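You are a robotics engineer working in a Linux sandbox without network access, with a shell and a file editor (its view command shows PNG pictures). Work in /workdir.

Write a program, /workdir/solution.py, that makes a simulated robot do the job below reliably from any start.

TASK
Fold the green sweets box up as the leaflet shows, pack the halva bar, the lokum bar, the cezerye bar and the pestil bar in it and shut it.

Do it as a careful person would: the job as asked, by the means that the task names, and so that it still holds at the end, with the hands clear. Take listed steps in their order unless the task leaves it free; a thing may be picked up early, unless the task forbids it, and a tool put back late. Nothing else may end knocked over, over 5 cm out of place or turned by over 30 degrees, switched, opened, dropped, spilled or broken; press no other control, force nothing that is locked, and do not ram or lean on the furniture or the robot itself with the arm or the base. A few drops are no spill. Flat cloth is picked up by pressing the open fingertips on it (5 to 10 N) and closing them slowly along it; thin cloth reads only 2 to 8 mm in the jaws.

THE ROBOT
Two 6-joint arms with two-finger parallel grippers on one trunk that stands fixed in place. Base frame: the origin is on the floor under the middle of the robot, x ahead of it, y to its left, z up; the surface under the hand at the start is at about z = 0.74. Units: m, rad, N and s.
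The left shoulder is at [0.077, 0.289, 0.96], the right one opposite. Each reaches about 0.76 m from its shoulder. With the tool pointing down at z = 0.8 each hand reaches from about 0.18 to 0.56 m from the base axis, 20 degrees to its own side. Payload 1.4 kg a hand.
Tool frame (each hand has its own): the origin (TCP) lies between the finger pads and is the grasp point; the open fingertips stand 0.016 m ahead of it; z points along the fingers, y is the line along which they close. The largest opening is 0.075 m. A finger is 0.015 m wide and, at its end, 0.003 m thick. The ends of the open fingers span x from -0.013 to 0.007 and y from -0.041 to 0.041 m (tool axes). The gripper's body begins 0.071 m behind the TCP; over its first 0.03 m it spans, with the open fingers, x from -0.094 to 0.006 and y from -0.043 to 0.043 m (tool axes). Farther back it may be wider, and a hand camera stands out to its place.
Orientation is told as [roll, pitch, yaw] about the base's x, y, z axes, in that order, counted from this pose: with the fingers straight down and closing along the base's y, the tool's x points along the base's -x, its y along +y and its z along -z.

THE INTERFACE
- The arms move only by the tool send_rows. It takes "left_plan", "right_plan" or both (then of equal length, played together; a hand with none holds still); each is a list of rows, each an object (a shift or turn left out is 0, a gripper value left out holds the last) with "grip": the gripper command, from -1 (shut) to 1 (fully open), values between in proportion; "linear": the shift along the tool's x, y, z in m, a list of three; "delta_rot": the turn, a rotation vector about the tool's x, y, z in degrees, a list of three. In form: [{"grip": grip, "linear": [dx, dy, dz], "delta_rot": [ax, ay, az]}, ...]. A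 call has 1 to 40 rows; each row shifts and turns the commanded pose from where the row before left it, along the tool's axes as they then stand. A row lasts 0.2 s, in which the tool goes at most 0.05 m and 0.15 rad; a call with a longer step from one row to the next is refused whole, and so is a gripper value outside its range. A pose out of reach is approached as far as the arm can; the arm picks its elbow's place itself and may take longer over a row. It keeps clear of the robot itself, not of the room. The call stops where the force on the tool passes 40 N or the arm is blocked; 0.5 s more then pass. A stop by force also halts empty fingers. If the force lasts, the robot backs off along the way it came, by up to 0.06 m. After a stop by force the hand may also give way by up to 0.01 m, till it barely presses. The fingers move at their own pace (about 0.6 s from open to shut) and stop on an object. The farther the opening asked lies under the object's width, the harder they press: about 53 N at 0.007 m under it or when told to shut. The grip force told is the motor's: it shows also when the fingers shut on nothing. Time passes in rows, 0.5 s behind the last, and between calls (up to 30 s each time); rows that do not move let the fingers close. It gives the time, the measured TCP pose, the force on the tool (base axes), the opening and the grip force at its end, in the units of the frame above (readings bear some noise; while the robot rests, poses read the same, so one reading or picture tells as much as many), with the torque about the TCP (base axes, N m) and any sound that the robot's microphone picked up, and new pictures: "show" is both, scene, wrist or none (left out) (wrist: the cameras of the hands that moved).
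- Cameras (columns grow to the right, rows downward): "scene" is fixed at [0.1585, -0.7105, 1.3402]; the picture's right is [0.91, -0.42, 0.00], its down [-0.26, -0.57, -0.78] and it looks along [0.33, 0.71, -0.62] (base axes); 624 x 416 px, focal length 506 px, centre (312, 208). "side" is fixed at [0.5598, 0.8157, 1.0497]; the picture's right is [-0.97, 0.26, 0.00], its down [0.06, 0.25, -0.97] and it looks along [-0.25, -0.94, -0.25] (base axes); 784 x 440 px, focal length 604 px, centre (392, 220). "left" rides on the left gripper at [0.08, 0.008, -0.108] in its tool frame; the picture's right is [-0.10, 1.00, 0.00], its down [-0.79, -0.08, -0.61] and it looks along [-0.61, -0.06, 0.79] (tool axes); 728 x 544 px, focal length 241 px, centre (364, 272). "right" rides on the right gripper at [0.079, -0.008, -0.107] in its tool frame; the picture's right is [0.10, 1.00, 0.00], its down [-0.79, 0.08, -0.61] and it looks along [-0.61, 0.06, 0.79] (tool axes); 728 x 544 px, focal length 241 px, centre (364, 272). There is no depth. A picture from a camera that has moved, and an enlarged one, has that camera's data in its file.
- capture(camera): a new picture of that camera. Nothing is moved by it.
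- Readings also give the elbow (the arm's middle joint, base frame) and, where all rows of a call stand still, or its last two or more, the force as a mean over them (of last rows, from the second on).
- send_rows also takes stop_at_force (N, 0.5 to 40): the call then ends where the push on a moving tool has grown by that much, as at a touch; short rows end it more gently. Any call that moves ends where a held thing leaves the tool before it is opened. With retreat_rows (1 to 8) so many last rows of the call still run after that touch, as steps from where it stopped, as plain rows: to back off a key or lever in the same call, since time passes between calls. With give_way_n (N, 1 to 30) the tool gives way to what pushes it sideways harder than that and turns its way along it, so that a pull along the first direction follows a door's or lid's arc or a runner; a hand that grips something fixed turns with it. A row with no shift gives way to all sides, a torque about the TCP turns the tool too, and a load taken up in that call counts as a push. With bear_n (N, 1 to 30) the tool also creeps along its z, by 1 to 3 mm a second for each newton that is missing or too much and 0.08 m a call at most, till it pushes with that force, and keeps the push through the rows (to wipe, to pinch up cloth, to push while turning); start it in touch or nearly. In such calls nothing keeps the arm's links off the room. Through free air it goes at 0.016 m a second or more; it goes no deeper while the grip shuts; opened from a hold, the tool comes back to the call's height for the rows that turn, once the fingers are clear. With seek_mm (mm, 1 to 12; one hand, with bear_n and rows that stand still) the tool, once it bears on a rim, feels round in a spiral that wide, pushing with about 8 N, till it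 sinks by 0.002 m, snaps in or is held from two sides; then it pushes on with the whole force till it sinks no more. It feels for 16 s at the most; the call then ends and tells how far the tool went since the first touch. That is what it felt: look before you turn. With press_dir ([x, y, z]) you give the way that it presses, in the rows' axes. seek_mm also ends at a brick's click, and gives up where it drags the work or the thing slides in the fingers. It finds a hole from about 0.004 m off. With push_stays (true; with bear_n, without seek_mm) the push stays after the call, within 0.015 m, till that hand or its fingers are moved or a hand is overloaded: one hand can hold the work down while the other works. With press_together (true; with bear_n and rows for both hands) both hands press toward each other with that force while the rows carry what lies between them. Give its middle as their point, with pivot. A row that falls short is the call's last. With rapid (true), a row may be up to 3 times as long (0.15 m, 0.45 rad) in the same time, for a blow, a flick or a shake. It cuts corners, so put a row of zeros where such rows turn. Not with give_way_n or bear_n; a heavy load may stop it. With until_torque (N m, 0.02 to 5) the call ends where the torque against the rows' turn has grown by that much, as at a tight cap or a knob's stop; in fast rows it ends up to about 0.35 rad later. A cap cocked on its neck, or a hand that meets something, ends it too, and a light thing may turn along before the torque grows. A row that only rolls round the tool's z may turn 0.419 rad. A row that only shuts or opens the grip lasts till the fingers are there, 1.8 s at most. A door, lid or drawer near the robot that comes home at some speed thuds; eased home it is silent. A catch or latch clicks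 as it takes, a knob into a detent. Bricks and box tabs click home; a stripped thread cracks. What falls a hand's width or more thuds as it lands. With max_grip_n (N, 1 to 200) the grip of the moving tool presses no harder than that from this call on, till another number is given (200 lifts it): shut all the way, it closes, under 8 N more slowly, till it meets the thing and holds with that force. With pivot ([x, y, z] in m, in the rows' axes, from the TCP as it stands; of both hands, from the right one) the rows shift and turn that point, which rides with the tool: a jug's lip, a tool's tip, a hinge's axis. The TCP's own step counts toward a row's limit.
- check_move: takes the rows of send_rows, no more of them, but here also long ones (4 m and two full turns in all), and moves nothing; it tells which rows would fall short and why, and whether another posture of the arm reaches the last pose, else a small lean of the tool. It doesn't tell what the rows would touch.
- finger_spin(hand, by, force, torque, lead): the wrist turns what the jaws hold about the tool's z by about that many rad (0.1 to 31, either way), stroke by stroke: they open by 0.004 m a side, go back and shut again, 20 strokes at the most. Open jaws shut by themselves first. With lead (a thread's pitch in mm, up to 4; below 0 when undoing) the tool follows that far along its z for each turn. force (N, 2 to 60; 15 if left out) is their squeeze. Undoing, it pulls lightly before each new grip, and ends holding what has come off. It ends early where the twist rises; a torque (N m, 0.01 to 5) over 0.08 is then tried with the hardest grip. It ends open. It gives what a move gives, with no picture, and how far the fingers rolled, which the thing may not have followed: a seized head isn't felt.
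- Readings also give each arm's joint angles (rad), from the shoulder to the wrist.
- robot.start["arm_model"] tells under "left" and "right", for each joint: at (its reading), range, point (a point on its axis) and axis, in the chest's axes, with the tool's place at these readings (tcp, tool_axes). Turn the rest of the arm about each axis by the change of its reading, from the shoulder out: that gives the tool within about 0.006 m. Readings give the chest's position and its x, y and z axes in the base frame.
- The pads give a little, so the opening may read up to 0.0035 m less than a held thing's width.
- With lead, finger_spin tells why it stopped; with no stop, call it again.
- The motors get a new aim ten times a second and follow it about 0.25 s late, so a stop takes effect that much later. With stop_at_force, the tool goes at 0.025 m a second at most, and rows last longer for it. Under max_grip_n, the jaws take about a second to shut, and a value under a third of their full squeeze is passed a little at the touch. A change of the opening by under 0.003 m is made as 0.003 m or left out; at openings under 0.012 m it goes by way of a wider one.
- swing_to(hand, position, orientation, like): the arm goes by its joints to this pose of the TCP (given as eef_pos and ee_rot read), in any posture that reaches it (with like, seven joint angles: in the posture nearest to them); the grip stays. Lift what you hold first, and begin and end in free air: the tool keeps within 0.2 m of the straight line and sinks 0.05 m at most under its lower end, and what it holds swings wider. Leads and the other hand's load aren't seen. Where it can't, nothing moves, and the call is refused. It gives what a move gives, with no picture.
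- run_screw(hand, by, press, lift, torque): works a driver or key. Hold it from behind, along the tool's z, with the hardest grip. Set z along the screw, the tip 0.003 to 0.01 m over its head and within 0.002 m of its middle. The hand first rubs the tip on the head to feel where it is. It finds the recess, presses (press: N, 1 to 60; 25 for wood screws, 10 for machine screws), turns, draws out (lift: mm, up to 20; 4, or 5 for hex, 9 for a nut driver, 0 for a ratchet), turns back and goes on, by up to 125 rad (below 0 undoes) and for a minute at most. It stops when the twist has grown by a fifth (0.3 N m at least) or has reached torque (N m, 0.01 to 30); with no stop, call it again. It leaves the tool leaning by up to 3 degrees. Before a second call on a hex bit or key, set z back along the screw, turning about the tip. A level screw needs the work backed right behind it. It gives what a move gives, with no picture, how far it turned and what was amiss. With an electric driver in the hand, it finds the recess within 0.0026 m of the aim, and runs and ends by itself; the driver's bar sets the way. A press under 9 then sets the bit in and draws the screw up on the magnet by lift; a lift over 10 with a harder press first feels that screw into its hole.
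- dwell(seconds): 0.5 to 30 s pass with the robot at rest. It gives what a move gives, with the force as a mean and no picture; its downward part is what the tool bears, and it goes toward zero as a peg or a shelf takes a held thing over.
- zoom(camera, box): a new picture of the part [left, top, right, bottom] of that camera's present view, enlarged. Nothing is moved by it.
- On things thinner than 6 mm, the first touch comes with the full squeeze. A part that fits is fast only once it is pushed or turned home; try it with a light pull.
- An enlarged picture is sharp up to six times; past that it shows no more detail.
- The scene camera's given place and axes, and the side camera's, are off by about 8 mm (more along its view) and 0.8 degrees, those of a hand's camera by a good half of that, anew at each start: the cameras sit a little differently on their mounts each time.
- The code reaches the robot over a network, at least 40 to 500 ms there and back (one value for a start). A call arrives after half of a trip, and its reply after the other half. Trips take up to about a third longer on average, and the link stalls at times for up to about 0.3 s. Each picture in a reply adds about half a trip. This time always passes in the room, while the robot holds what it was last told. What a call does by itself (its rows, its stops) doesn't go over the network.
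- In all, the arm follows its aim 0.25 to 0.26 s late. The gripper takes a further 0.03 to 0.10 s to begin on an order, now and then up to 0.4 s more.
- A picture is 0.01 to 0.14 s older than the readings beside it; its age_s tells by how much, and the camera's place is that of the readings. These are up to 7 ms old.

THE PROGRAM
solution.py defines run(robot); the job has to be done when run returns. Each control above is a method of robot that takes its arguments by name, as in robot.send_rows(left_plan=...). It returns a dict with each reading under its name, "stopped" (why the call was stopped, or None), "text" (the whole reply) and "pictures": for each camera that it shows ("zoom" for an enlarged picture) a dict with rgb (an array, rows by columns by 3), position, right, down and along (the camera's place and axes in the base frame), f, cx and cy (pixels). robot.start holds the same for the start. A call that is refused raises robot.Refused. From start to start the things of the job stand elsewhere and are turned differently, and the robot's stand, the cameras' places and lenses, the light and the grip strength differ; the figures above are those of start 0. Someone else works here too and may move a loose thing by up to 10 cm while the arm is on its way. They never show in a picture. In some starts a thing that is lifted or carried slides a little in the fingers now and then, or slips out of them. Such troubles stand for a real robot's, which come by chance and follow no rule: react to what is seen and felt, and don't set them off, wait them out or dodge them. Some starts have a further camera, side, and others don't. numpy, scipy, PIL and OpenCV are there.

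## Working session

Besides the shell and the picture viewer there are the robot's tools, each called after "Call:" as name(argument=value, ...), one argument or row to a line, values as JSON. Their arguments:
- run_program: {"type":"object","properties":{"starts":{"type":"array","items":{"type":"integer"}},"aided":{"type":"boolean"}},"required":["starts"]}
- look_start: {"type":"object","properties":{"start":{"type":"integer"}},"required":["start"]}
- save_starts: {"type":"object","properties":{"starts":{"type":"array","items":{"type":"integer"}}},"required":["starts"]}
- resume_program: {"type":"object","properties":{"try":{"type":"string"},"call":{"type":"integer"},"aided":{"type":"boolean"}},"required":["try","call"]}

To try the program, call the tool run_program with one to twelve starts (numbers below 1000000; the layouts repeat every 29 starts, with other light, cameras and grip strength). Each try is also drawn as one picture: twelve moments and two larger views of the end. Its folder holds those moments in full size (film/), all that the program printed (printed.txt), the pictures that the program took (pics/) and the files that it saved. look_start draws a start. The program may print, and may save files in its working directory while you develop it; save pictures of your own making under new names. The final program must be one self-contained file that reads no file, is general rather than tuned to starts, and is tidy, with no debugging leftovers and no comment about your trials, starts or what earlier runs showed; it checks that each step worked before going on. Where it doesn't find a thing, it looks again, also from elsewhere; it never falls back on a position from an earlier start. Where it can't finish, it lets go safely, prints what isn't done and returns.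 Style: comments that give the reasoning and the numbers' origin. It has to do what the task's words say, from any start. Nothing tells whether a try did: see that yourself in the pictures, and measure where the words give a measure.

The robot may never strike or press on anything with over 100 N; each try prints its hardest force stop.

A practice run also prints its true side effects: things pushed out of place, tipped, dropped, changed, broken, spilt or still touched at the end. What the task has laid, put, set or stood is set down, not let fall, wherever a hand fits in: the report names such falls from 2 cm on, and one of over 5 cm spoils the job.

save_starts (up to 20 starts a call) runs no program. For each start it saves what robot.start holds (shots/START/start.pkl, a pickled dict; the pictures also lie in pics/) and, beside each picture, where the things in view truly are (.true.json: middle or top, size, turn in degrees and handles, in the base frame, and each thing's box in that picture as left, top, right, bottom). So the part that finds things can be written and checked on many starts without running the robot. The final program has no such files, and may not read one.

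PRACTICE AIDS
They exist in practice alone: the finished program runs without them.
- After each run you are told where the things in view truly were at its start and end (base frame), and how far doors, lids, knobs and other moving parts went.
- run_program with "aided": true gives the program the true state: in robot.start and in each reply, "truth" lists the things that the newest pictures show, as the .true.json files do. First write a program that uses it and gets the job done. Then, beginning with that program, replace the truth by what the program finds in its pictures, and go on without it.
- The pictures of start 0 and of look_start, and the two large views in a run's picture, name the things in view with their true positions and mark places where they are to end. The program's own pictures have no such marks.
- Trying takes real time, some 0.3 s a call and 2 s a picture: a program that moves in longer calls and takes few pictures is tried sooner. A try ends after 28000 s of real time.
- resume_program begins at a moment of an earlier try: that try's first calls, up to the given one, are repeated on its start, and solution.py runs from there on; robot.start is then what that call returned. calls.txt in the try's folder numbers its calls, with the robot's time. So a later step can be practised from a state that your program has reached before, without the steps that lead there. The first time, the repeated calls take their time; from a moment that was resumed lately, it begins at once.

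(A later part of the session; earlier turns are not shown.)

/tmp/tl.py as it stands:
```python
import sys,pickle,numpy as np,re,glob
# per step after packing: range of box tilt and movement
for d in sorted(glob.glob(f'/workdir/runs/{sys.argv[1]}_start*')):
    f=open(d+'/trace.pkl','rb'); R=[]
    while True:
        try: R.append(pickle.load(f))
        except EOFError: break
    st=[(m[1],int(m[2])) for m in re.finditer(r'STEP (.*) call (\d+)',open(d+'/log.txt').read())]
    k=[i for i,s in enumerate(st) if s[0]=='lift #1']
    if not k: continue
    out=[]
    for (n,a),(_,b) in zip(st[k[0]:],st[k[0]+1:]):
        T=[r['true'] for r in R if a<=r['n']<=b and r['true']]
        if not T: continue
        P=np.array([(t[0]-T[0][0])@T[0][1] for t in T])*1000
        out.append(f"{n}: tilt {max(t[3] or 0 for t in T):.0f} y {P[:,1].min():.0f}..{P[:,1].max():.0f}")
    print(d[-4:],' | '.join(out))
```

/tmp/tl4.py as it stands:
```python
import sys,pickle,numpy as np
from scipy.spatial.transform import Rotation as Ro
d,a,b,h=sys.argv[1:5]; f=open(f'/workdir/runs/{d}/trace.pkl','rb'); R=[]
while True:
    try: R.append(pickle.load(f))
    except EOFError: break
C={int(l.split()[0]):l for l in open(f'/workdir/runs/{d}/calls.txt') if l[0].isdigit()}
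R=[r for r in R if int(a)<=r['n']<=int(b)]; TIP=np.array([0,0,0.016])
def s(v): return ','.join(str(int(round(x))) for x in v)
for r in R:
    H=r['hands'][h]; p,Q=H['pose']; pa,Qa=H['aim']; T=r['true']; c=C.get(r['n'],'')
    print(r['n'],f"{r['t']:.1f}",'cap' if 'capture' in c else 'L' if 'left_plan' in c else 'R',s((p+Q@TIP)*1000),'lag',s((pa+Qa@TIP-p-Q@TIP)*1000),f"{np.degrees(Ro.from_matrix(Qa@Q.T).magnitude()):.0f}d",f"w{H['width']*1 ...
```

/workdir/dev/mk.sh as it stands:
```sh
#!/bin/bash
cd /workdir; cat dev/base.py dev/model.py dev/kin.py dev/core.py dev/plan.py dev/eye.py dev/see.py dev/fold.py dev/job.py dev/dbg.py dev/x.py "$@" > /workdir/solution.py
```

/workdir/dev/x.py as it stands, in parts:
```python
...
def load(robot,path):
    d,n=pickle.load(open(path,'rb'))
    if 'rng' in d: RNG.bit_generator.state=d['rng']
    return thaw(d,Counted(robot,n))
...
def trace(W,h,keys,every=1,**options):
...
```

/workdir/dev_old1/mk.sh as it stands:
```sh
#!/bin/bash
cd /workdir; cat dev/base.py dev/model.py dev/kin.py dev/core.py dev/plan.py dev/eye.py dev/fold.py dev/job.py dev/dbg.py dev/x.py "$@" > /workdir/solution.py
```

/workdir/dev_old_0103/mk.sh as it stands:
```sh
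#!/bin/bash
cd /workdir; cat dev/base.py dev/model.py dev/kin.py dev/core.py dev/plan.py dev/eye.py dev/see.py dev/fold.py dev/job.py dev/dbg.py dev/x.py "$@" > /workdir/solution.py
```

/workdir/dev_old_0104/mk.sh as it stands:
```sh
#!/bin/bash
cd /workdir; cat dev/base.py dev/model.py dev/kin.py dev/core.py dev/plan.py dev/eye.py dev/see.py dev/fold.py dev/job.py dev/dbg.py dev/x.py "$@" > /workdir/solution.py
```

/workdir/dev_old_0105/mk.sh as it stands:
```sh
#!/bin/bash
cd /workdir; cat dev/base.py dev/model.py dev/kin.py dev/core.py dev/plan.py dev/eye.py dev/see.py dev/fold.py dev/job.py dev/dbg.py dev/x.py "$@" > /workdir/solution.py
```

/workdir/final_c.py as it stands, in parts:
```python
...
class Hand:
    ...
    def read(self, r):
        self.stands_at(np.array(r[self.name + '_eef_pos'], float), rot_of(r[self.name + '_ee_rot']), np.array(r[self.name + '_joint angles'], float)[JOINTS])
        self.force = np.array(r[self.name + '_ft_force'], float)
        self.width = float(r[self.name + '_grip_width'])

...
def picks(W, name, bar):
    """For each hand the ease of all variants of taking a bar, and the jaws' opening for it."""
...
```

View /workdir/tmp_v1.png

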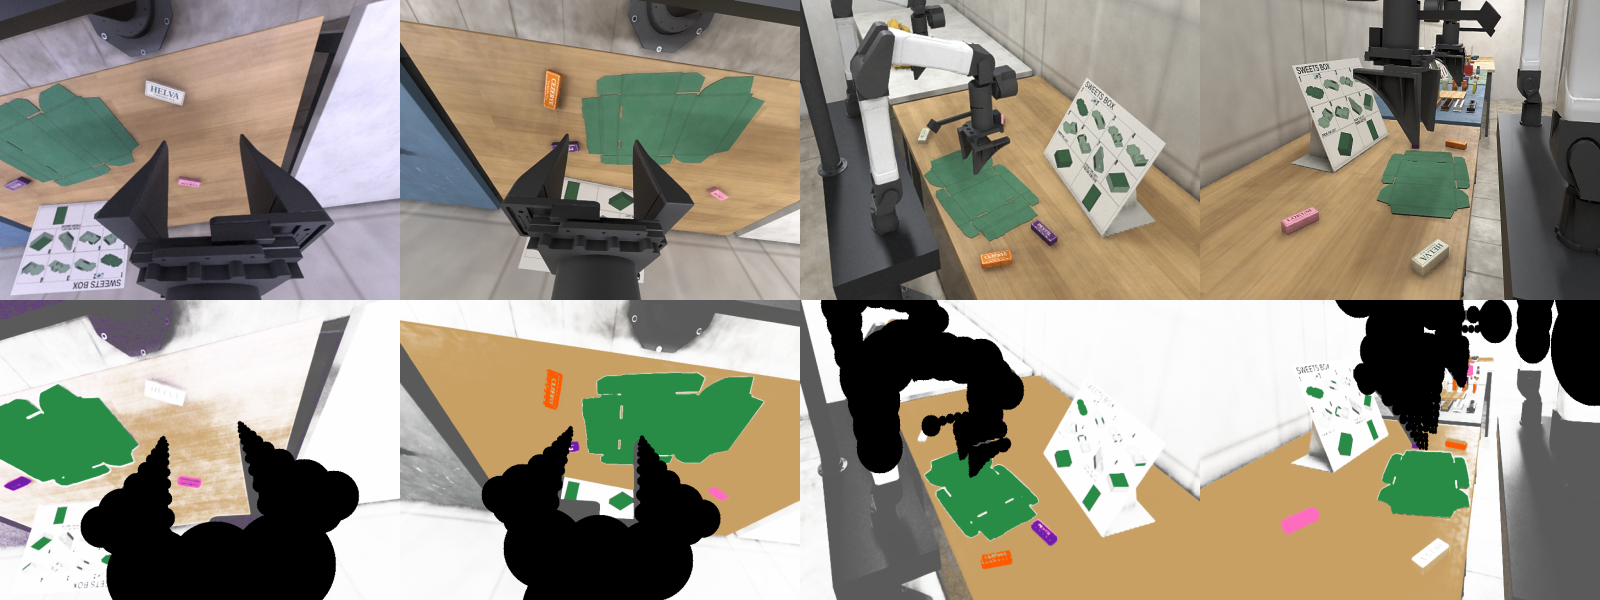

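```bash
cd /workdir && n=$(grep -n "STEP shut #2" runs/112_start1043/log.txt | cut -d: -f1); sed -n "$n,\$p" runs/112_start1043/log.txt | grep -v "^look\|SEARCH\|SCAN" | sed -E 's/front [0-9]+ top [0-9]+ inner [0-9]+ //; s/side\+ .* wing- -?[0-9]+//' | cut -c1-150 | head -50; python3 - <<'EOF'
import pickle,glob,numpy as np,cv2
for s,a in (1043,1440),(1051,960),(1054,900):
    for f in sorted(glob.glob(f'runs/112_start{s}/state_*.pkl')):
        D,n=pickle.load(open(f,'rb'))
        if n>=a and D['packed']: print(s,n,{k[0]:np.round(v).astype(int).tolist() for k,v in D['packed'].items()})
EOF
python3 /tmp/tl.py 112 | cut -c1-300; ls runs/112_start1043/pics | grep png | awk -F_ '$1>=1440' | tr '\n' ' '; ls runs/112_start1051/pics | grep png | awk -F_ '$1>=1120 && $1<1220' | tr '\n' ' '
```

```text
STEP shut #2 call 1592 t 2796 real 4060 cpu 303
READY left 1923 0.73
TUCK 180
  now [498.0, -49.0] -40 back 91 lid 52 flap 70  h10 l0 c14 p0
MISS 0.2
  now [490.0, -61.0] -41 back 90 lid 71 flap 86  h10 l0 c14 p0
  PEEK 1664 back 89 lid 72 flap 138 wing- 89 0
TROUBLE the flap has missed the box
  now [490.0, -60.0] -41 back 53 lid 51 flap 86  h10 l0 c18 p0
STEP pestil back #5 call 1680 t 2928 real 4253 cpu 321
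READY right 509 0.65
RESYNC right False [7.0, 4.0, 11.0] 1.8
  after [2.0, 1.0, 2.0] 0.4
  now [488.0, -58.0] -41 back 52 lid 51 flap 87  h10 l0 c20 p0
STEP flap again #1 call 1695 t 2956 real 4277 cpu 325
READY left 7 0.96
  now [490.0, -57.0] -41 back 14 lid 28 flap 70  h10 l0 c16 p0
STEP raise #2 call 1737 t 3032 real 4376 cpu 329
READY left 2315 0.7
  now [491.0, -57.0] -41 back 13 lid 30 flap 72  h10 l0 c18 p0
STEP raise #3 call 1776 t 3100 real 4465 cpu 335
READY left 1892 0.7
  now [491.0, -57.0] -41 back 17 lid 28 flap 76  h10 l0 c20 p0
STEP raise #4 call 1813 t 3161 real 4566 cpu 343
GIVE UP real time
STEP end call 1817 t 3176 real 4578 cpu 343
  PEEK 1819 flap 79  0
1043 1451 {'h': [-20, 10], 'l': [-63, 0], 'c': [17, 6], 'p': [60, 18]}
1043 1484 {'h': [-20, 10], 'l': [-63, 0], 'c': [17, 6], 'p': [69, 0]}
1043 1527 {'h': [-20, 10], 'l': [-63, 0], 'c': [17, 6], 'p': [81, 0]}
1043 1545 {'h': [-20, 10], 'l': [-63, 0], 'c': [17, 6], 'p': [81, 0]}
1043 1558 {'h': [-20, 10], 'l': [-63, 0], 'c': [17, 6], 'p': [81, 0]}
1043 1572 {'h': [-20, 10], 'l': [-63, 0], 'c': [17, 6], 'p': [81, 0]}
1043 1579 {'h': [-20, 10], 'l': [-63, 0], 'c': [17, 6], 'p': [81, 0]}
1043 1592 {'h': [-20, 10], 'l': [-63, 0], 'c': [20, 14], 'p': [81, 0]}
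1043 1680 {'h': [-20, 10], 'l': [-63, 0], 'c': [20, 18], 'p': [81, 0]}
1043 1695 {'h': [-20, 10], 'l': [-63, 0], 'c': [14, 20], 'p': [81, 0]}
1043 1737 {'h': [-20, 10], 'l': [-63, 0], 'c': [14, 16], 'p': [81, 0]}
1043 1776 {'h': [-20, 10], 'l': [-63, 0], 'c': [11, 18], 'p': [81, 0]}
1043 1813 {'h': [-20, 10], 'l': [-63, 0], 'c': [14, 20], 'p': [81, 0]}
1043 1817 {'h': [-20, 10], 'l': [-63, 0], 'c': [14, 20], 'p': [81, 0]}
1051 966 {'h': [63, -8], 'l': [20, 2]}
1051 982 {'h': [63, -8], 'l': [23, 2]}
1051 996 {'h': [63, 20], 'l': [20, 2]}
1051 1033 {'h': [63, 20], 'l': [23, 2], 'c': [-20, 6]}
1051 1096 {'h': [63, 22], 'l': [23, 0], 'c': [-20, 8]}
1051 1134 {'h': [78, -18], 'l': [23, 2], 'c': [-35, 12], 'p': [-82, 14]}
1051 1149 {'h': [66, 6], 'l': [23, 0], 'c': [-38, 10], 'p': [-79, 18]}
1051 1167 {'h': [66, 6], 'l': [23, 2], 'c': [-38, 10], 'p': [-67, 12]}
1051 1202 {'h': [63, 4], 'l': [23, 0], 'c': [-38, 10], 'p': [-79, 18]}
1051 1222 {'h': [66, 4], 'l': [23, 2], 'c': [-35, 10], 'p': [-79, 18]}
1051 1241 {'h': [66, 4], 'l': [32, 2], 'c': [-35, 10], 'p': [-79, 18]}
1051 1284 {'h': [72, 4], 'l': [38, 0], 'c': [-35, 10], 'p': [-79, 18]}
1051 1359 {'h': [72, 4], 'l': [38, 0], 'c': [-35, 10], 'p': [-79, 18]}
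1054 1001 {'h': [20, -14]}
1054 1015 {'h': [26, 4]}
1054 1048 {'h': [26, 2], 'l': [-20, 2]}
1054 1083 {'h': [26, 4], 'l': [-20, 4], 'c': [57, 6]}
1054 1119 {'h': [26, 4], 'l': [-20, 4], 'c': [57, 6], 'p': [-63, 4]}
1054 1180 {'h': [29, 4], 'l': [-17, 4], 'c': [60, 6], 'p': [-60, 4]}
1054 1217 {'h': [26, 4], 'l': [-17, 4], 'c': [60, 6], 'p': [-60, 4]}
1054 1300 {'h': [26, 4], 'l': [-17, 4], 'c': [60, 6], 'p': [-60, 4]}
1043 lift #1: tilt 10 y -2..1 | raise #1: tilt 0 y 0..7 | pestil back #1: tilt 0 y 0..0 | pestil back #2: tilt 0 y 0..0 | pestil back #3: tilt 0 y 0..0 | shut #1: tilt 0 y 0..0 | pestil back #4: tilt 0 y 0..1 | shut #2: tilt 0 y -22..0 | pestil back #5: tilt 0 y 0..1 | flap again #1: tilt 0 y -4..3 
1044 lift #1: tilt 8 y -41..0 | raise #1: tilt 0 y 0..1 | shut #1: tilt 2 y -0..6
1045 lift #1: tilt 6 y -0..0 | raise #1: tilt 0 y 0..0 | shut #1: tilt 0 y -3..0
1046 lift #1: tilt 9 y -3..0 | raise #1: tilt 0 y 0..0 | shut #1: tilt 0 y -2..1
1047 lift #1: tilt 8 y -2..0 | raise #1: tilt 0 y 0..0 | shut #1: tilt 0 y 0..1
1048 lift #1: tilt 13 y -16..0 | raise #1: tilt 0 y 0..0 | shut #1: tilt 0 y -4..1
1049 lift #1: tilt 4 y 0..133 | raise #1: tilt 0 y 0..0 | shut #1: tilt 0 y 0..1
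1050 lift #1: tilt 9 y -0..78 | raise #1: tilt 0 y 0..0 | shut #1: tilt 0 y -2..0
1051 lift #1: tilt 10 y -3..0 | pestil back #2: tilt 0 y 0..0 | pestil back #3: tilt 0 y -1..0 | raise #1: tilt 0 y 0..8 | shut #1: tilt 0 y -11..1
1052 lift #1: tilt 6 y -3..1 | raise #1: tilt 0 y 0..0 | shut #1: tilt 0 y -1..0
1053 lift #1: tilt 11 y 0..51 | raise #1: tilt 0 y 0..0 | shut #1: tilt 0 y 0..2 | press #1: tilt 0 y 0..0
1054 lift #1: tilt 3 y -0..148 | raise #1: tilt 0 y 0..0 | shut #1: tilt 0 y 0..0
1455_left.png 1456_right.png 1457_scene.png 1458_side.png 1459_left.png 1460_right.png 1461_scene.png 1462_side.png 1466_right.png 1480_right.png 1494_left.png 1495_right.png 1496_scene.png 1497_side.png 1502_right.png 1505_left.png 1527_left.png 1528_right.png 1529_scene.png 1530_side.png 1536_right.png 1539_left.png 1570_left.png 1571_right.png 1572_scene.png 1573_side.png 1577_right.png 1588_left.png 1589_right.png 1590_scene.png 1591_side.png 1593_right.png 1601_left.png 1602_right.png 1603_scene.png 1604_side.png 1607_left.png 1615_left.png 1616_right.png 1617_scene.png 1618_side.png 1622_left.png 1623_right.png 1624_scene.png 1625_side.png 1627_left.png 1635_left.png 1636_right.png 1637_scene.png 1638_side.png 1641_right.png 1644_left.png 1667_left.png 1668_right.png 1669_scene.png 1670_side.png 1705_left.png 1706_right.png 1707_scene.png 1708_side.png 1709_scene.png 1710_side.png 1723_left.png 1724_right.png 1725_scene.png 1726_side.png 1730_right.png 1738_left.png 1739_right.png 1740_scene.png 1741_side.png 1745_left.png 1780_left.png 1781_right.png 1782_scene.png 1783_side.png 1787_right.png 1790_left.png 1819_left.png 1820_right.png 1821_scene.png 1822_side.png 1824_left.png 1856_left.png 1857_right.png 1858_scene.png 1859_side.png 1864_scene.png 1865_side.png 1139_left.png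 1140_right.png 1141_scene.png 1142_side.png 1148_right.png 1161_right.png 1177_left.png 1178_right.png 1179_scene.png 1180_side.png 1183_left.png 1192_left.png 1193_right.png 1194_scene.png 1195_side.png 1199_right.png 1210_left.png 1211_right.png 1212_scene.png 1213_side.png 
```

```bash
cd /workdir && cat > /tmp/c2.py <<'EOF'
import cv2,numpy as np,sys,json
def crop(d,f,P,half=0.16):
    j=json.load(open(f'/workdir/runs/{d}/pics/{f}.json')); im=cv2.imread(f'/workdir/runs/{d}/pics/{f}.png')
    q=np.array([j['right'],j['down'],j['along']])@(np.array(P)-j['position']); u,v=j['cx']+j['f']*q[0]/q[2],j['cy']+j['f']*q[1]/q[2]; r=j['f']*half/q[2]
    s=200/r; out=cv2.warpAffine(im,np.array([[s,0,200-s*u],[0,s,170-s*v]]),(400,340),flags=cv2.INTER_CUBIC); cv2.putText(out,d[-4:]+' '+f,(4,18),0,0.6,(0,255,255),2); return out
A=[crop('112_start1043',f,[0.497,-0.05,0.76]) for f in '1456_right 1460_right 1495_right 1528_right 1571_right 1577_right 1589_right 1602_right'.split()]
B=[crop('112_start1051',f,[0.355,-0.082,0.76]) for f in '1178_right 1199_right 1211_right 1212_scene'.split()]
cv2.imwrite('/workdir/tmp_v4.png',np.vstack([np.hstack(A[:4]),np.hstack(A[4:]),np.hstack(B)]))
EOF
python3 /tmp/c2.py;  python3 /tmp/tl4.py 112_start1043 1430 1447 right; python3 /tmp/tl4.py 112_start1043 1530 1555 right
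```

```text
1430 2510.1 R 507,-220,763 lag 0,0,0 0d w32 | box 500,-52
1431 2511.7 R 508,-220,768 lag 1,0,0 0d w32 | box 500,-52
1432 2513.3 R 509,-220,787 lag 0,0,1 0d w32 | box 500,-52
1433 2517.5 R 538,-91,820 lag 1,-1,2 0d w32 | box 500,-52
1435 2519.7 R 537,-90,802 lag 1,-1,0 0d w32 | box 500,-52
1436 2521.3 R 540,-90,783 lag -1,-1,0 0d w32 | box 500,-52
1437 2522.6 R 538,-91,776 lag 0,0,0 0d w32 | box 500,-52
1438 2524.3 R 540,-91,771 lag -1,0,-15 0d w32 | box 500,-52
1439 2525.5 R 540,-90,768 lag -2,-1,-12 1d w32 | box 500,-52
1440 2526.7 R 540,-90,767 lag -2,-1,-11 1d w32 | box 500,-52
1441 2528.0 R 541,-90,767 lag -2,-1,-10 1d w32 | box 500,-52
1442 2529.2 R 541,-90,766 lag -2,-1,-14 1d w32 | box 500,-52
1443 2530.9 R 542,-89,766 lag -4,-2,-14 1d w39 | box 500,-53
1444 2532.6 R 541,-91,773 lag -4,0,-7 1d w39 | box 500,-53
1445 2534.3 R 542,-91,792 lag -3,0,-4 1d w39 | box 500,-53
1446 2536.0 R 541,-90,811 lag -3,-1,-2 0d w39 | box 500,-53
1447 2537.4 R 540,-90,825 lag -3,-2,-4 1d w39 | box 500,-53
1530 2690.2 R 566,-94,799 lag 4,3,9 1d w0 | box 506,-48
1532 2692.5 R 572,-91,797 lag -1,-1,3 0d w0 | box 506,-48
1533 2694.1 R 572,-93,779 lag -1,0,-1 1d w0 | box 506,-48
1534 2695.3 R 572,-92,777 lag -2,0,-6 1d w0 | box 506,-48
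1535 2696.6 R 573,-91,775 lag -4,-1,-5 1d w0 | box 506,-48
1536 2697.8 R 573,-92,774 lag -3,0,-4 1d w0 | box 506,-48
1537 2699.1 R 573,-92,774 lag -3,0,-3 1d w0 | box 506,-48
1538 2702.3 R 561,-75,775 lag -4,0,-10 1d w0 | box 506,-48
1539 2704.0 R 556,-78,784 lag 1,3,3 1d w0 | box 506,-48
1540 2705.6 R 556,-74,808 lag 2,0,2 1d w0 | box 506,-48
1541 2707.1 R 557,-75,824 lag 1,1,2 0d w0 | box 506,-48
1546 2713.6 R 565,-90,802 lag 2,0,7 1d w0 | box 506,-48
1548 2716.2 R 566,-93,791 lag 2,2,5 1d w0 | box 506,-48
1549 2717.9 R 568,-91,773 lag 1,0,3 0d w0 | box 506,-48
1550 2719.1 R 569,-91,770 lag 0,0,0 0d w0 | box 506,-48
1551 2722.4 R 558,-75,767 lag -2,2,-2 1d w0 | box 506,-48
1552 2724.0 R 557,-76,785 lag -1,2,0 1d w0 | box 506,-48
1553 2725.8 R 557,-72,808 lag 0,-1,1 0d w0 | box 506,-48
1554 2727.2 R 556,-74,826 lag 0,1,-2 0d w0 | box 506,-48
```

View /workdir/tmp_v4.png

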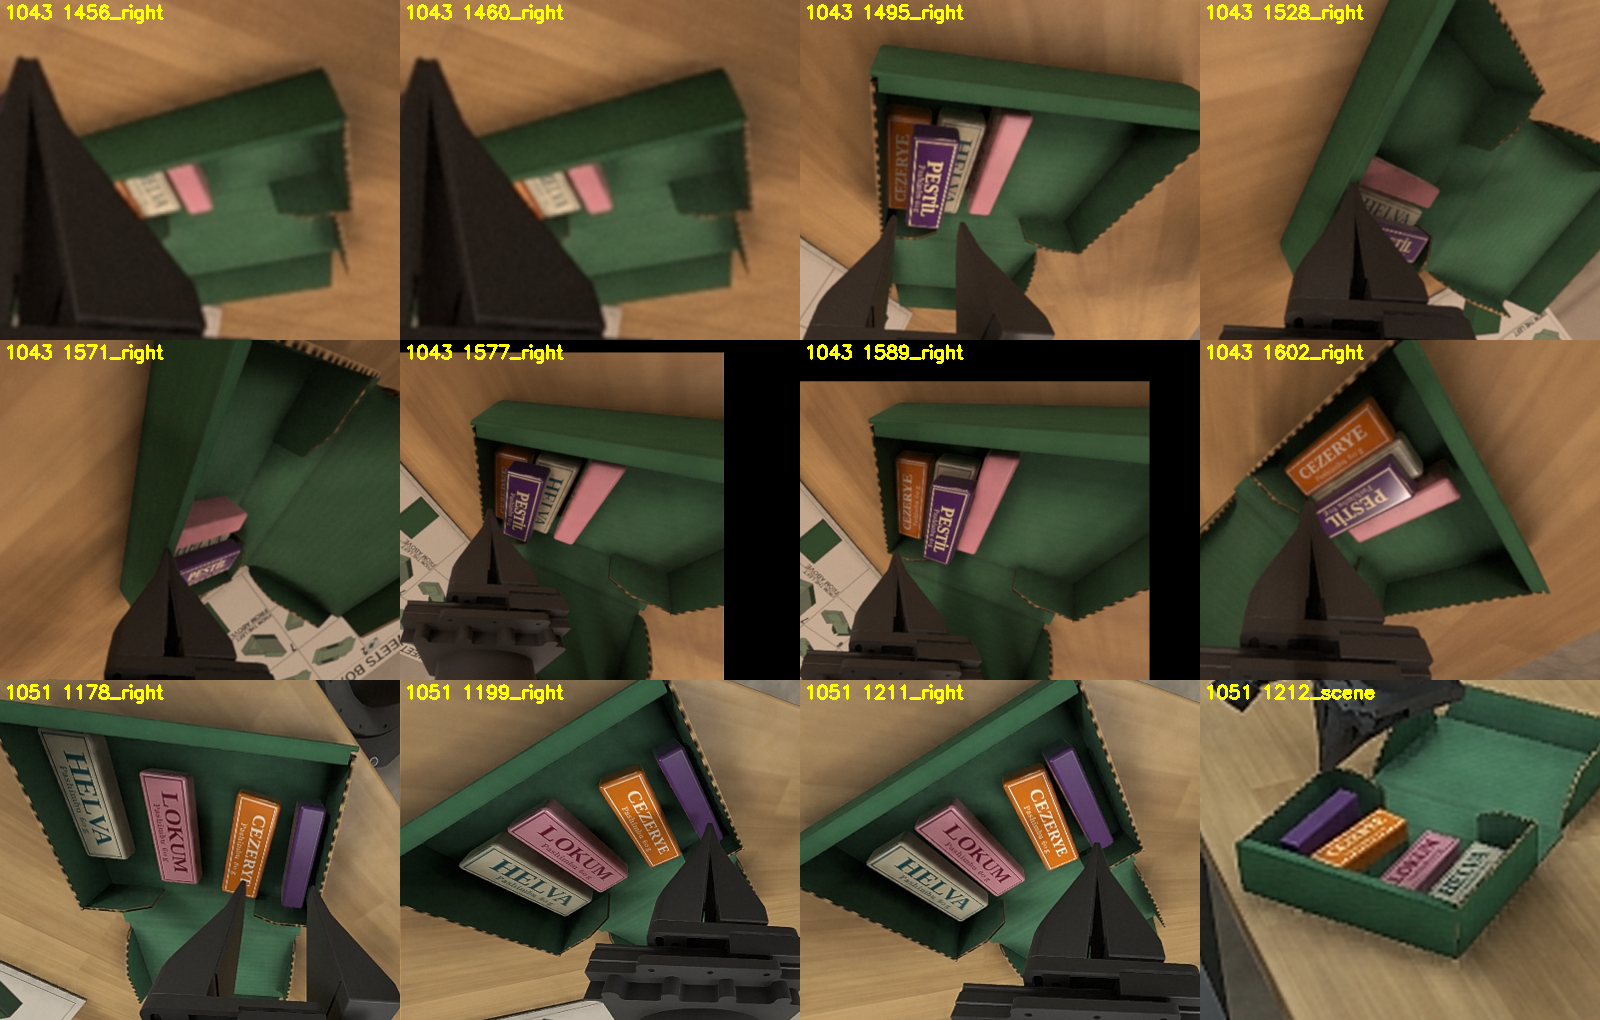

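```bash
cd /workdir && cat > /tmp/c3.py <<'EOF'
import pickle,glob,re,numpy as np
TIP=np.array([0,0,0.016])
def lag(H):
    (p,Q),(pa,Qa)=H['pose'],H['aim']; return (pa+Qa@TIP-p-Q@TIP)*1000
puts=[];picks=[];big=[]
for d in sorted(glob.glob('runs/112_start*')+glob.glob('runs/109_start*')):
    f=open(d+'/trace.pkl','rb'); R=[]
    while True:
        try: R.append(pickle.load(f))
        except EOFError: break
    steps=[(int(m[2]),m[1]) for m in re.finditer(r'STEP (.*) call (\d+)',open(d+'/log.txt').read())]
    for i,r in enumerate(R):
        st=([s for n,s in steps if n<r['n']] or ['survey'])[-1]
        for h in 'left','right':
            H=r['hands'][h]
            if re.match(r'(halva|lokum|cezerye|pestil) #',st):
                w0=R[i-1]['hands'][h]['width']; w=H['width']
                if 0.015<w0<0.036 and 0.038<w<0.0405: puts.append((d[-4:],r['n'],np.round(lag(R[i-2]['hands'][h])).astype(int).tolist()))
                if (0.066<w0<0.070 or 0.043<w0<0.045) and w<0.042 and R[i-1]['hands'][h]['aim'][0][2]<0.77: picks.append((d[-4:],r['n'],np.round(lag(R[i-1]['hands'][h])).astype(int).tolist(),round(w*1000)))
            if '112' in d and not np.any(H['push']) and lag(H)[2]<-14: big.append((d[-4:],r['n'],st,int(lag(H)[2]),int((H['pose'][0]+H['pose'][1]@TIP)[2]*1000)))
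print('puts',len(puts),sorted(p[2][2] for p in puts)); print([p for p in puts if np.abs(p[2]).max()>4])
print('picks',len(picks),sorted(p[2][2] for p in picks)); print([p for p in picks if np.abs(p[2]).max()>4 or p[3]<30])
print(len(big),big[:60])
EOF
python3 /tmp/c3.py; python3 /tmp/tl4.py 112_start1051 1114 1131 right; python3 - <<'EOF'
import pickle,numpy as np
f=open('/workdir/runs/112_start1043/trace.pkl','rb'); R=[]
while True:
    try: R.append(pickle.load(f))
    except EOFError: break
for r in R:
    if 1740<=r['n']<=1772 and r['n']%2==0 and r['true']:
        T=r['true']; H=r['hands']['left']; tip=H['pose'][0]+H['pose'][1]@[0,0,0.016]
        print(r['n'],{k:round(T[2][k]) for k in ('back','lid','flap') if k in T[2]},np.round((tip-T[0])@T[1]*1000),np.round(H['push'][:3],1))
EOF
cat > dev/e67.py <<'EOF'
def run2(robot): pass
EOF
dev/mk.sh dev/e67.py
```

```text
puts 108 [-24, -10, -9, -8, -8, -4, -3, -3, -2, -2, -2, -1, -1, -1, -1, -1, -1, -1, -1, -1, -1, -1, -1, -1, -1, -1, -1, -1, -1, -1, -1, -1, -1, -1, -1, 0, 0, 0, 0, 0, 0, 0, 0, 0, 0, 0, 0, 0, 0, 0, 0, 0, 0, 0, 0, 0, 0, 0, 0, 0, 0, 0, 0, 0, 0, 0, 0, 0, 0, 0, 0, 0, 0, 0, 0, 0, 1, 1, 1, 1, 1, 1, 1, 1, 1, 1, 1, 1, 1, 1, 1, 1, 1, 1, 1, 1, 1, 1, 1, 1, 1, 1, 1, 1, 1, 2, 2, 3]
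[('1032', 1066, [-5, 6, -8]), ('1033', 1074, [16, -19, -24]), ('1043', 1443, [-2, -1, -10]), ('1051', 1126, [0, 0, -9]), ('1054', 1075, [0, 1, -8])]
picks 117 [-36, -24, -17, -8, -6, -5, -5, -4, -3, -3, -2, -2, -2, -2, -2, -1, -1, -1, -1, -1, -1, -1, -1, -1, -1, -1, -1, -1, -1, -1, -1, -1, -1, -1, -1, -1, -1, -1, 0, 0, 0, 0, 0, 0, 0, 0, 0, 0, 0, 0, 0, 0, 0, 0, 0, 0, 0, 0, 0, 0, 0, 0, 0, 0, 0, 0, 0, 0, 0, 0, 0, 0, 0, 0, 0, 0, 0, 0, 0, 0, 0, 0, 0, 0, 0, 0, 0, 0, 0, 0, 0, 0, 0, 1, 1, 1, 1, 1, 1, 1, 1, 1, 1, 1, 1, 1, 1, 1, 1, 1, 1, 1, 1, 2, 2, 2, 5]
[('1032', 1158, [3, 2, -17], 0), ('1033', 1106, [12, 4, 5], 32), ('1037', 1062, [-7, -2, -24], 0), ('1041', 899, [5, 2, -4], 35), ('1043', 1398, [-3, -3, -36], 0), ('1046', 1182, [-1, -1, 0], 0), ('1050', 1068, [-2, 0, -6], 36), ('1051', 941, [-1, 2, -8], 35), ('1052', 1023, [1, 0, -5], 35), ('1054', 978, [-1, -2, -5], 32)]
13 [('1043', 1389, 'pestil #1', -19, 790), ('1043', 1390, 'pestil #1', -17, 790), ('1043', 1391, 'pestil #1', -16, 789), ('1043', 1392, 'pestil #1', -16, 788), ('1043', 1393, 'pestil #1', -34, 785), ('1043', 1394, 'pestil #1', -37, 784), ('1043', 1395, 'pestil #1', -37, 784), ('1043', 1396, 'pestil #1', -36, 784), ('1043', 1397, 'pestil #1', -35, 783), ('1043', 1438, 'pestil #2', -15, 771), ('1045', 667, 'flap #1', -14, 778), ('1048', 124, 'side- #1', -59, 834), ('1051', 1060, 'bear+ #2', -16, 769)]
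1114 1643.6 R 331,-29,826 lag -4,-4,-5 1d w32 | box 353,-83
1116 1645.2 R 327,-33,800 lag 0,2,1 1d w32 | box 353,-83
1117 1646.5 R 326,-32,781 lag 1,1,1 0d w32 | box 353,-83
1118 1647.5 R 326,-32,774 lag 1,1,1 0d w32 | box 353,-83
1119 1648.5 R 326,-32,774 lag 1,1,1 0d w32 | box 353,-83
1120 1649.5 R 327,-32,774 lag 1,1,1 0d w32 | box 353,-83
1121 1650.9 R 328,-31,766 lag -1,0,-11 0d w32 | box 353,-83
1122 1651.9 R 327,-31,766 lag 0,-1,-11 0d w32 | box 353,-83
1123 1652.9 R 327,-31,765 lag 0,0,-10 0d w32 | box 353,-83
1124 1653.9 R 327,-31,764 lag 0,0,-9 0d w32 | box 353,-83
1125 1654.9 R 328,-31,764 lag 0,0,-12 0d w32 | box 353,-83
1126 1656.1 R 327,-31,764 lag 0,-1,-13 0d w39 | box 353,-83
1127 1657.5 R 328,-30,768 lag -1,-1,-2 0d w39 | box 353,-83
1128 1658.8 R 327,-31,792 lag 0,-1,-3 0d w39 | box 353,-83
1129 1660.2 R 328,-31,816 lag -1,0,-3 0d w39 | box 353,-83
1130 1661.2 R 327,-31,823 lag 0,0,-2 0d w39 | box 353,-83
1740 {'lid': 28, 'flap': 70} [-29. 227. 105.] [0. 0. 0.]
1742 {'lid': 28, 'flap': 70} [-29. 227. 105.] [0. 0. 0.]
1746 {'lid': 28, 'flap': 70} [ -3. 215.  85.] [0. 0. 0.]
1748 {'lid': 28, 'flap': 70} [ -8. 214.  77.] [0. 0. 0.]
1750 {'lid': 28, 'flap': 70} [ -7. 208.  78.] [0. 0. 0.]
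1752 {'lid': 35, 'flap': 70} [ -6. 179. 113.] [-0.4 -0.2  0.2]
1754 {'lid': 41, 'flap': 70} [ -5. 141. 136.] [-0.4 -0.4 -0.1]
1756 {'lid': 48, 'flap': 70} [ -5. 102. 148.] [-0.4 -0.5  0. ]
1758 {'lid': 58, 'flap': 70} [ -2.  60. 154.] [-0.3 -0.8 -0.2]
1760 {'lid': 30} [ -3.  18. 148.] [-0.2 -0.7 -0.6]
1762 {'back': 15} [ -4.  -4. 125.] [ 0.3 -0.7 -0.6]
1764 {'lid': 28, 'flap': 79} [ -3.  46. 147.] [0. 0. 0.]
1766 {'lid': 28, 'flap': 79} [ -4.  91. 150.] [0. 0. 0.]
1768 {'lid': 28, 'flap': 79} [ -7. 138. 139.] [0. 0. 0.]
1770 {'lid': 28, 'flap': 79} [ -6. 164. 125.] [0. 0. 0.]
1772 {'lid': 28, 'flap': 79} [-30. 181. 151.] [0. 0. 0.]
```

Call:
resume_program(
  try="109_start1033",
  call=12,
)

```text
start 1033: the program ran to its end; ended at 17 s after 0 calls; force stops 0; side effects: none; picture: runs/113_start1033/film.png
truly, at the start (base frame, m): green sweets box middle [0.477, 0.039, 0.741], turned 6.0 degrees; halva bar middle [0.52, 0.463, 0.749], turned 97.0 degrees; green sweets box inside top [0.477, 0.04, 0.743], turned 6.0 degrees; lokum bar middle [0.456, 0.358, 0.749], turned -45.0 degrees; cezerye bar middle [0.442, -0.283, 0.749], turned -79.0 degrees; pestil bar middle [0.658, -0.283, 0.749], turned 36.0 degrees; green sweets box left lid wing middle [0.351, 0.203, 0.741], turned to 0.0 degrees (shut 90.0, open 0.0); green sweets box left back ear middle [0.349, 0.115, 0.741], turned to 0.0 degrees (shut 90.0, open 0.0); green sweets box lid middle [0.459, 0.211, 0.741], turned to -0.0 degrees (shut 90.0, open 0.0); green sweets box back wall middle [0.468, 0.127, 0.741], turned to -0.0 degrees (shut 90.0, open 0.0); green sweets box lid flap middle [0.451, 0.29, 0.741], turned to 0.0 degrees (shut 90.0, open 0.0); green sweets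 box left front ear middle [0.368, -0.065, 0.741], turned to -0.0 degrees (shut 90.0, open 0.0); green sweets box left side middle [0.358, 0.027, 0.741], turned to 0.0 degrees (shut 90.0, open 0.0); green sweets box right lid wing middle [0.567, 0.225, 0.741], turned to 0.0 degrees (shut 90.0, open 0.0); green sweets box inner wall middle [0.491, -0.101, 0.741], turned to 0.0 degrees (shut 90.0, open 0.0); green sweets box wall top middle [0.488, -0.076, 0.741], turned to -0.0 degrees (shut 90.0, open 0.0)
truly, at the end (base frame, m): green sweets box middle [0.477, 0.039, 0.741], turned 6.0 degrees; halva bar middle [0.52, 0.463, 0.749], turned 97.0 degrees; green sweets box inside top [0.477, 0.04, 0.743], turned 6.0 degrees; lokum bar middle [0.456, 0.358, 0.749], turned -45.0 degrees; cezerye bar middle [0.442, -0.283, 0.749], turned -79.0 degrees; pestil bar middle [0.658, -0.283, 0.749], turned 36.0 degrees; green sweets box left lid wing middle [0.351, 0.203, 0.741], turned to 0.0 degrees (shut 90.0, open 0.0); green sweets box lid flap middle [0.451, 0.29, 0.741], turned to 0.0 degrees (shut 90.0, open 0.0); green sweets box lid middle [0.459, 0.211, 0.741], turned to -0.0 degrees (shut 90.0, open 0.0); green sweets box left back ear middle [0.349, 0.115, 0.741], turned to 0.0 degrees (shut 90.0, open 0.0); green sweets box back wall middle [0.468, 0.127, 0.741], turned to -0.0 degrees (shut 90.0, open 0.0); green sweets box right lid wing middle [0.567, 0.225, 0.741], turned to 0.0 degrees (shut 90.0, open 0.0); green sweets box left front ear middle [0.368, -0.065, 0.741], turned to -0.0 degrees (shut 90.0, open 0.0); green sweets box inner wall middle [0.491, -0.101, 0.741], turned to 0.0 degrees (shut 90.0, open 0.0); green sweets box wall top middle [0.488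, -0.076, 0.741], turned to -0.0 degrees (shut 90.0, open 0.0); green sweets box left side middle [0.358, 0.027, 0.741], turned to 0.0 degrees (shut 90.0, open 0.0)
truly, parts that move: green sweets box left lid wing turns from 90 (shut) to 0 (open) degrees: 0 at the start, 0 to 0 on the way, 0 at the end; green sweets box left back ear turns from 90 (shut) to 0 (open) degrees: 0 at the start, 0 to 0 on the way, 0 at the end; green sweets box lid turns from 90 (shut) to 0 (open) degrees: -0 at the start, -0 to -0 on the way, -0 at the end; green sweets box back wall turns from 90 (shut) to 0 (open) degrees: -0 at the start, -0 to -0 on the way, -0 at the end; green sweets box lid flap turns from 90 (shut) to 0 (open) degrees: 0 at the start, 0 to 0 on the way, 0 at the end; green sweets box left front ear turns from 90 (shut) to 0 (open) degrees: -0 at the start, -0 to -0 on the way, -0 at the end; green sweets box left side turns from 90 (shut) to 0 (open) degrees: 0 at the start, 0 to 0 on the way, 0 at the end; green sweets box right lid wing turns from 90 (shut) to 0 (open) degrees: 0 at the start, 0 to 0 on the way, 0 at the end
```

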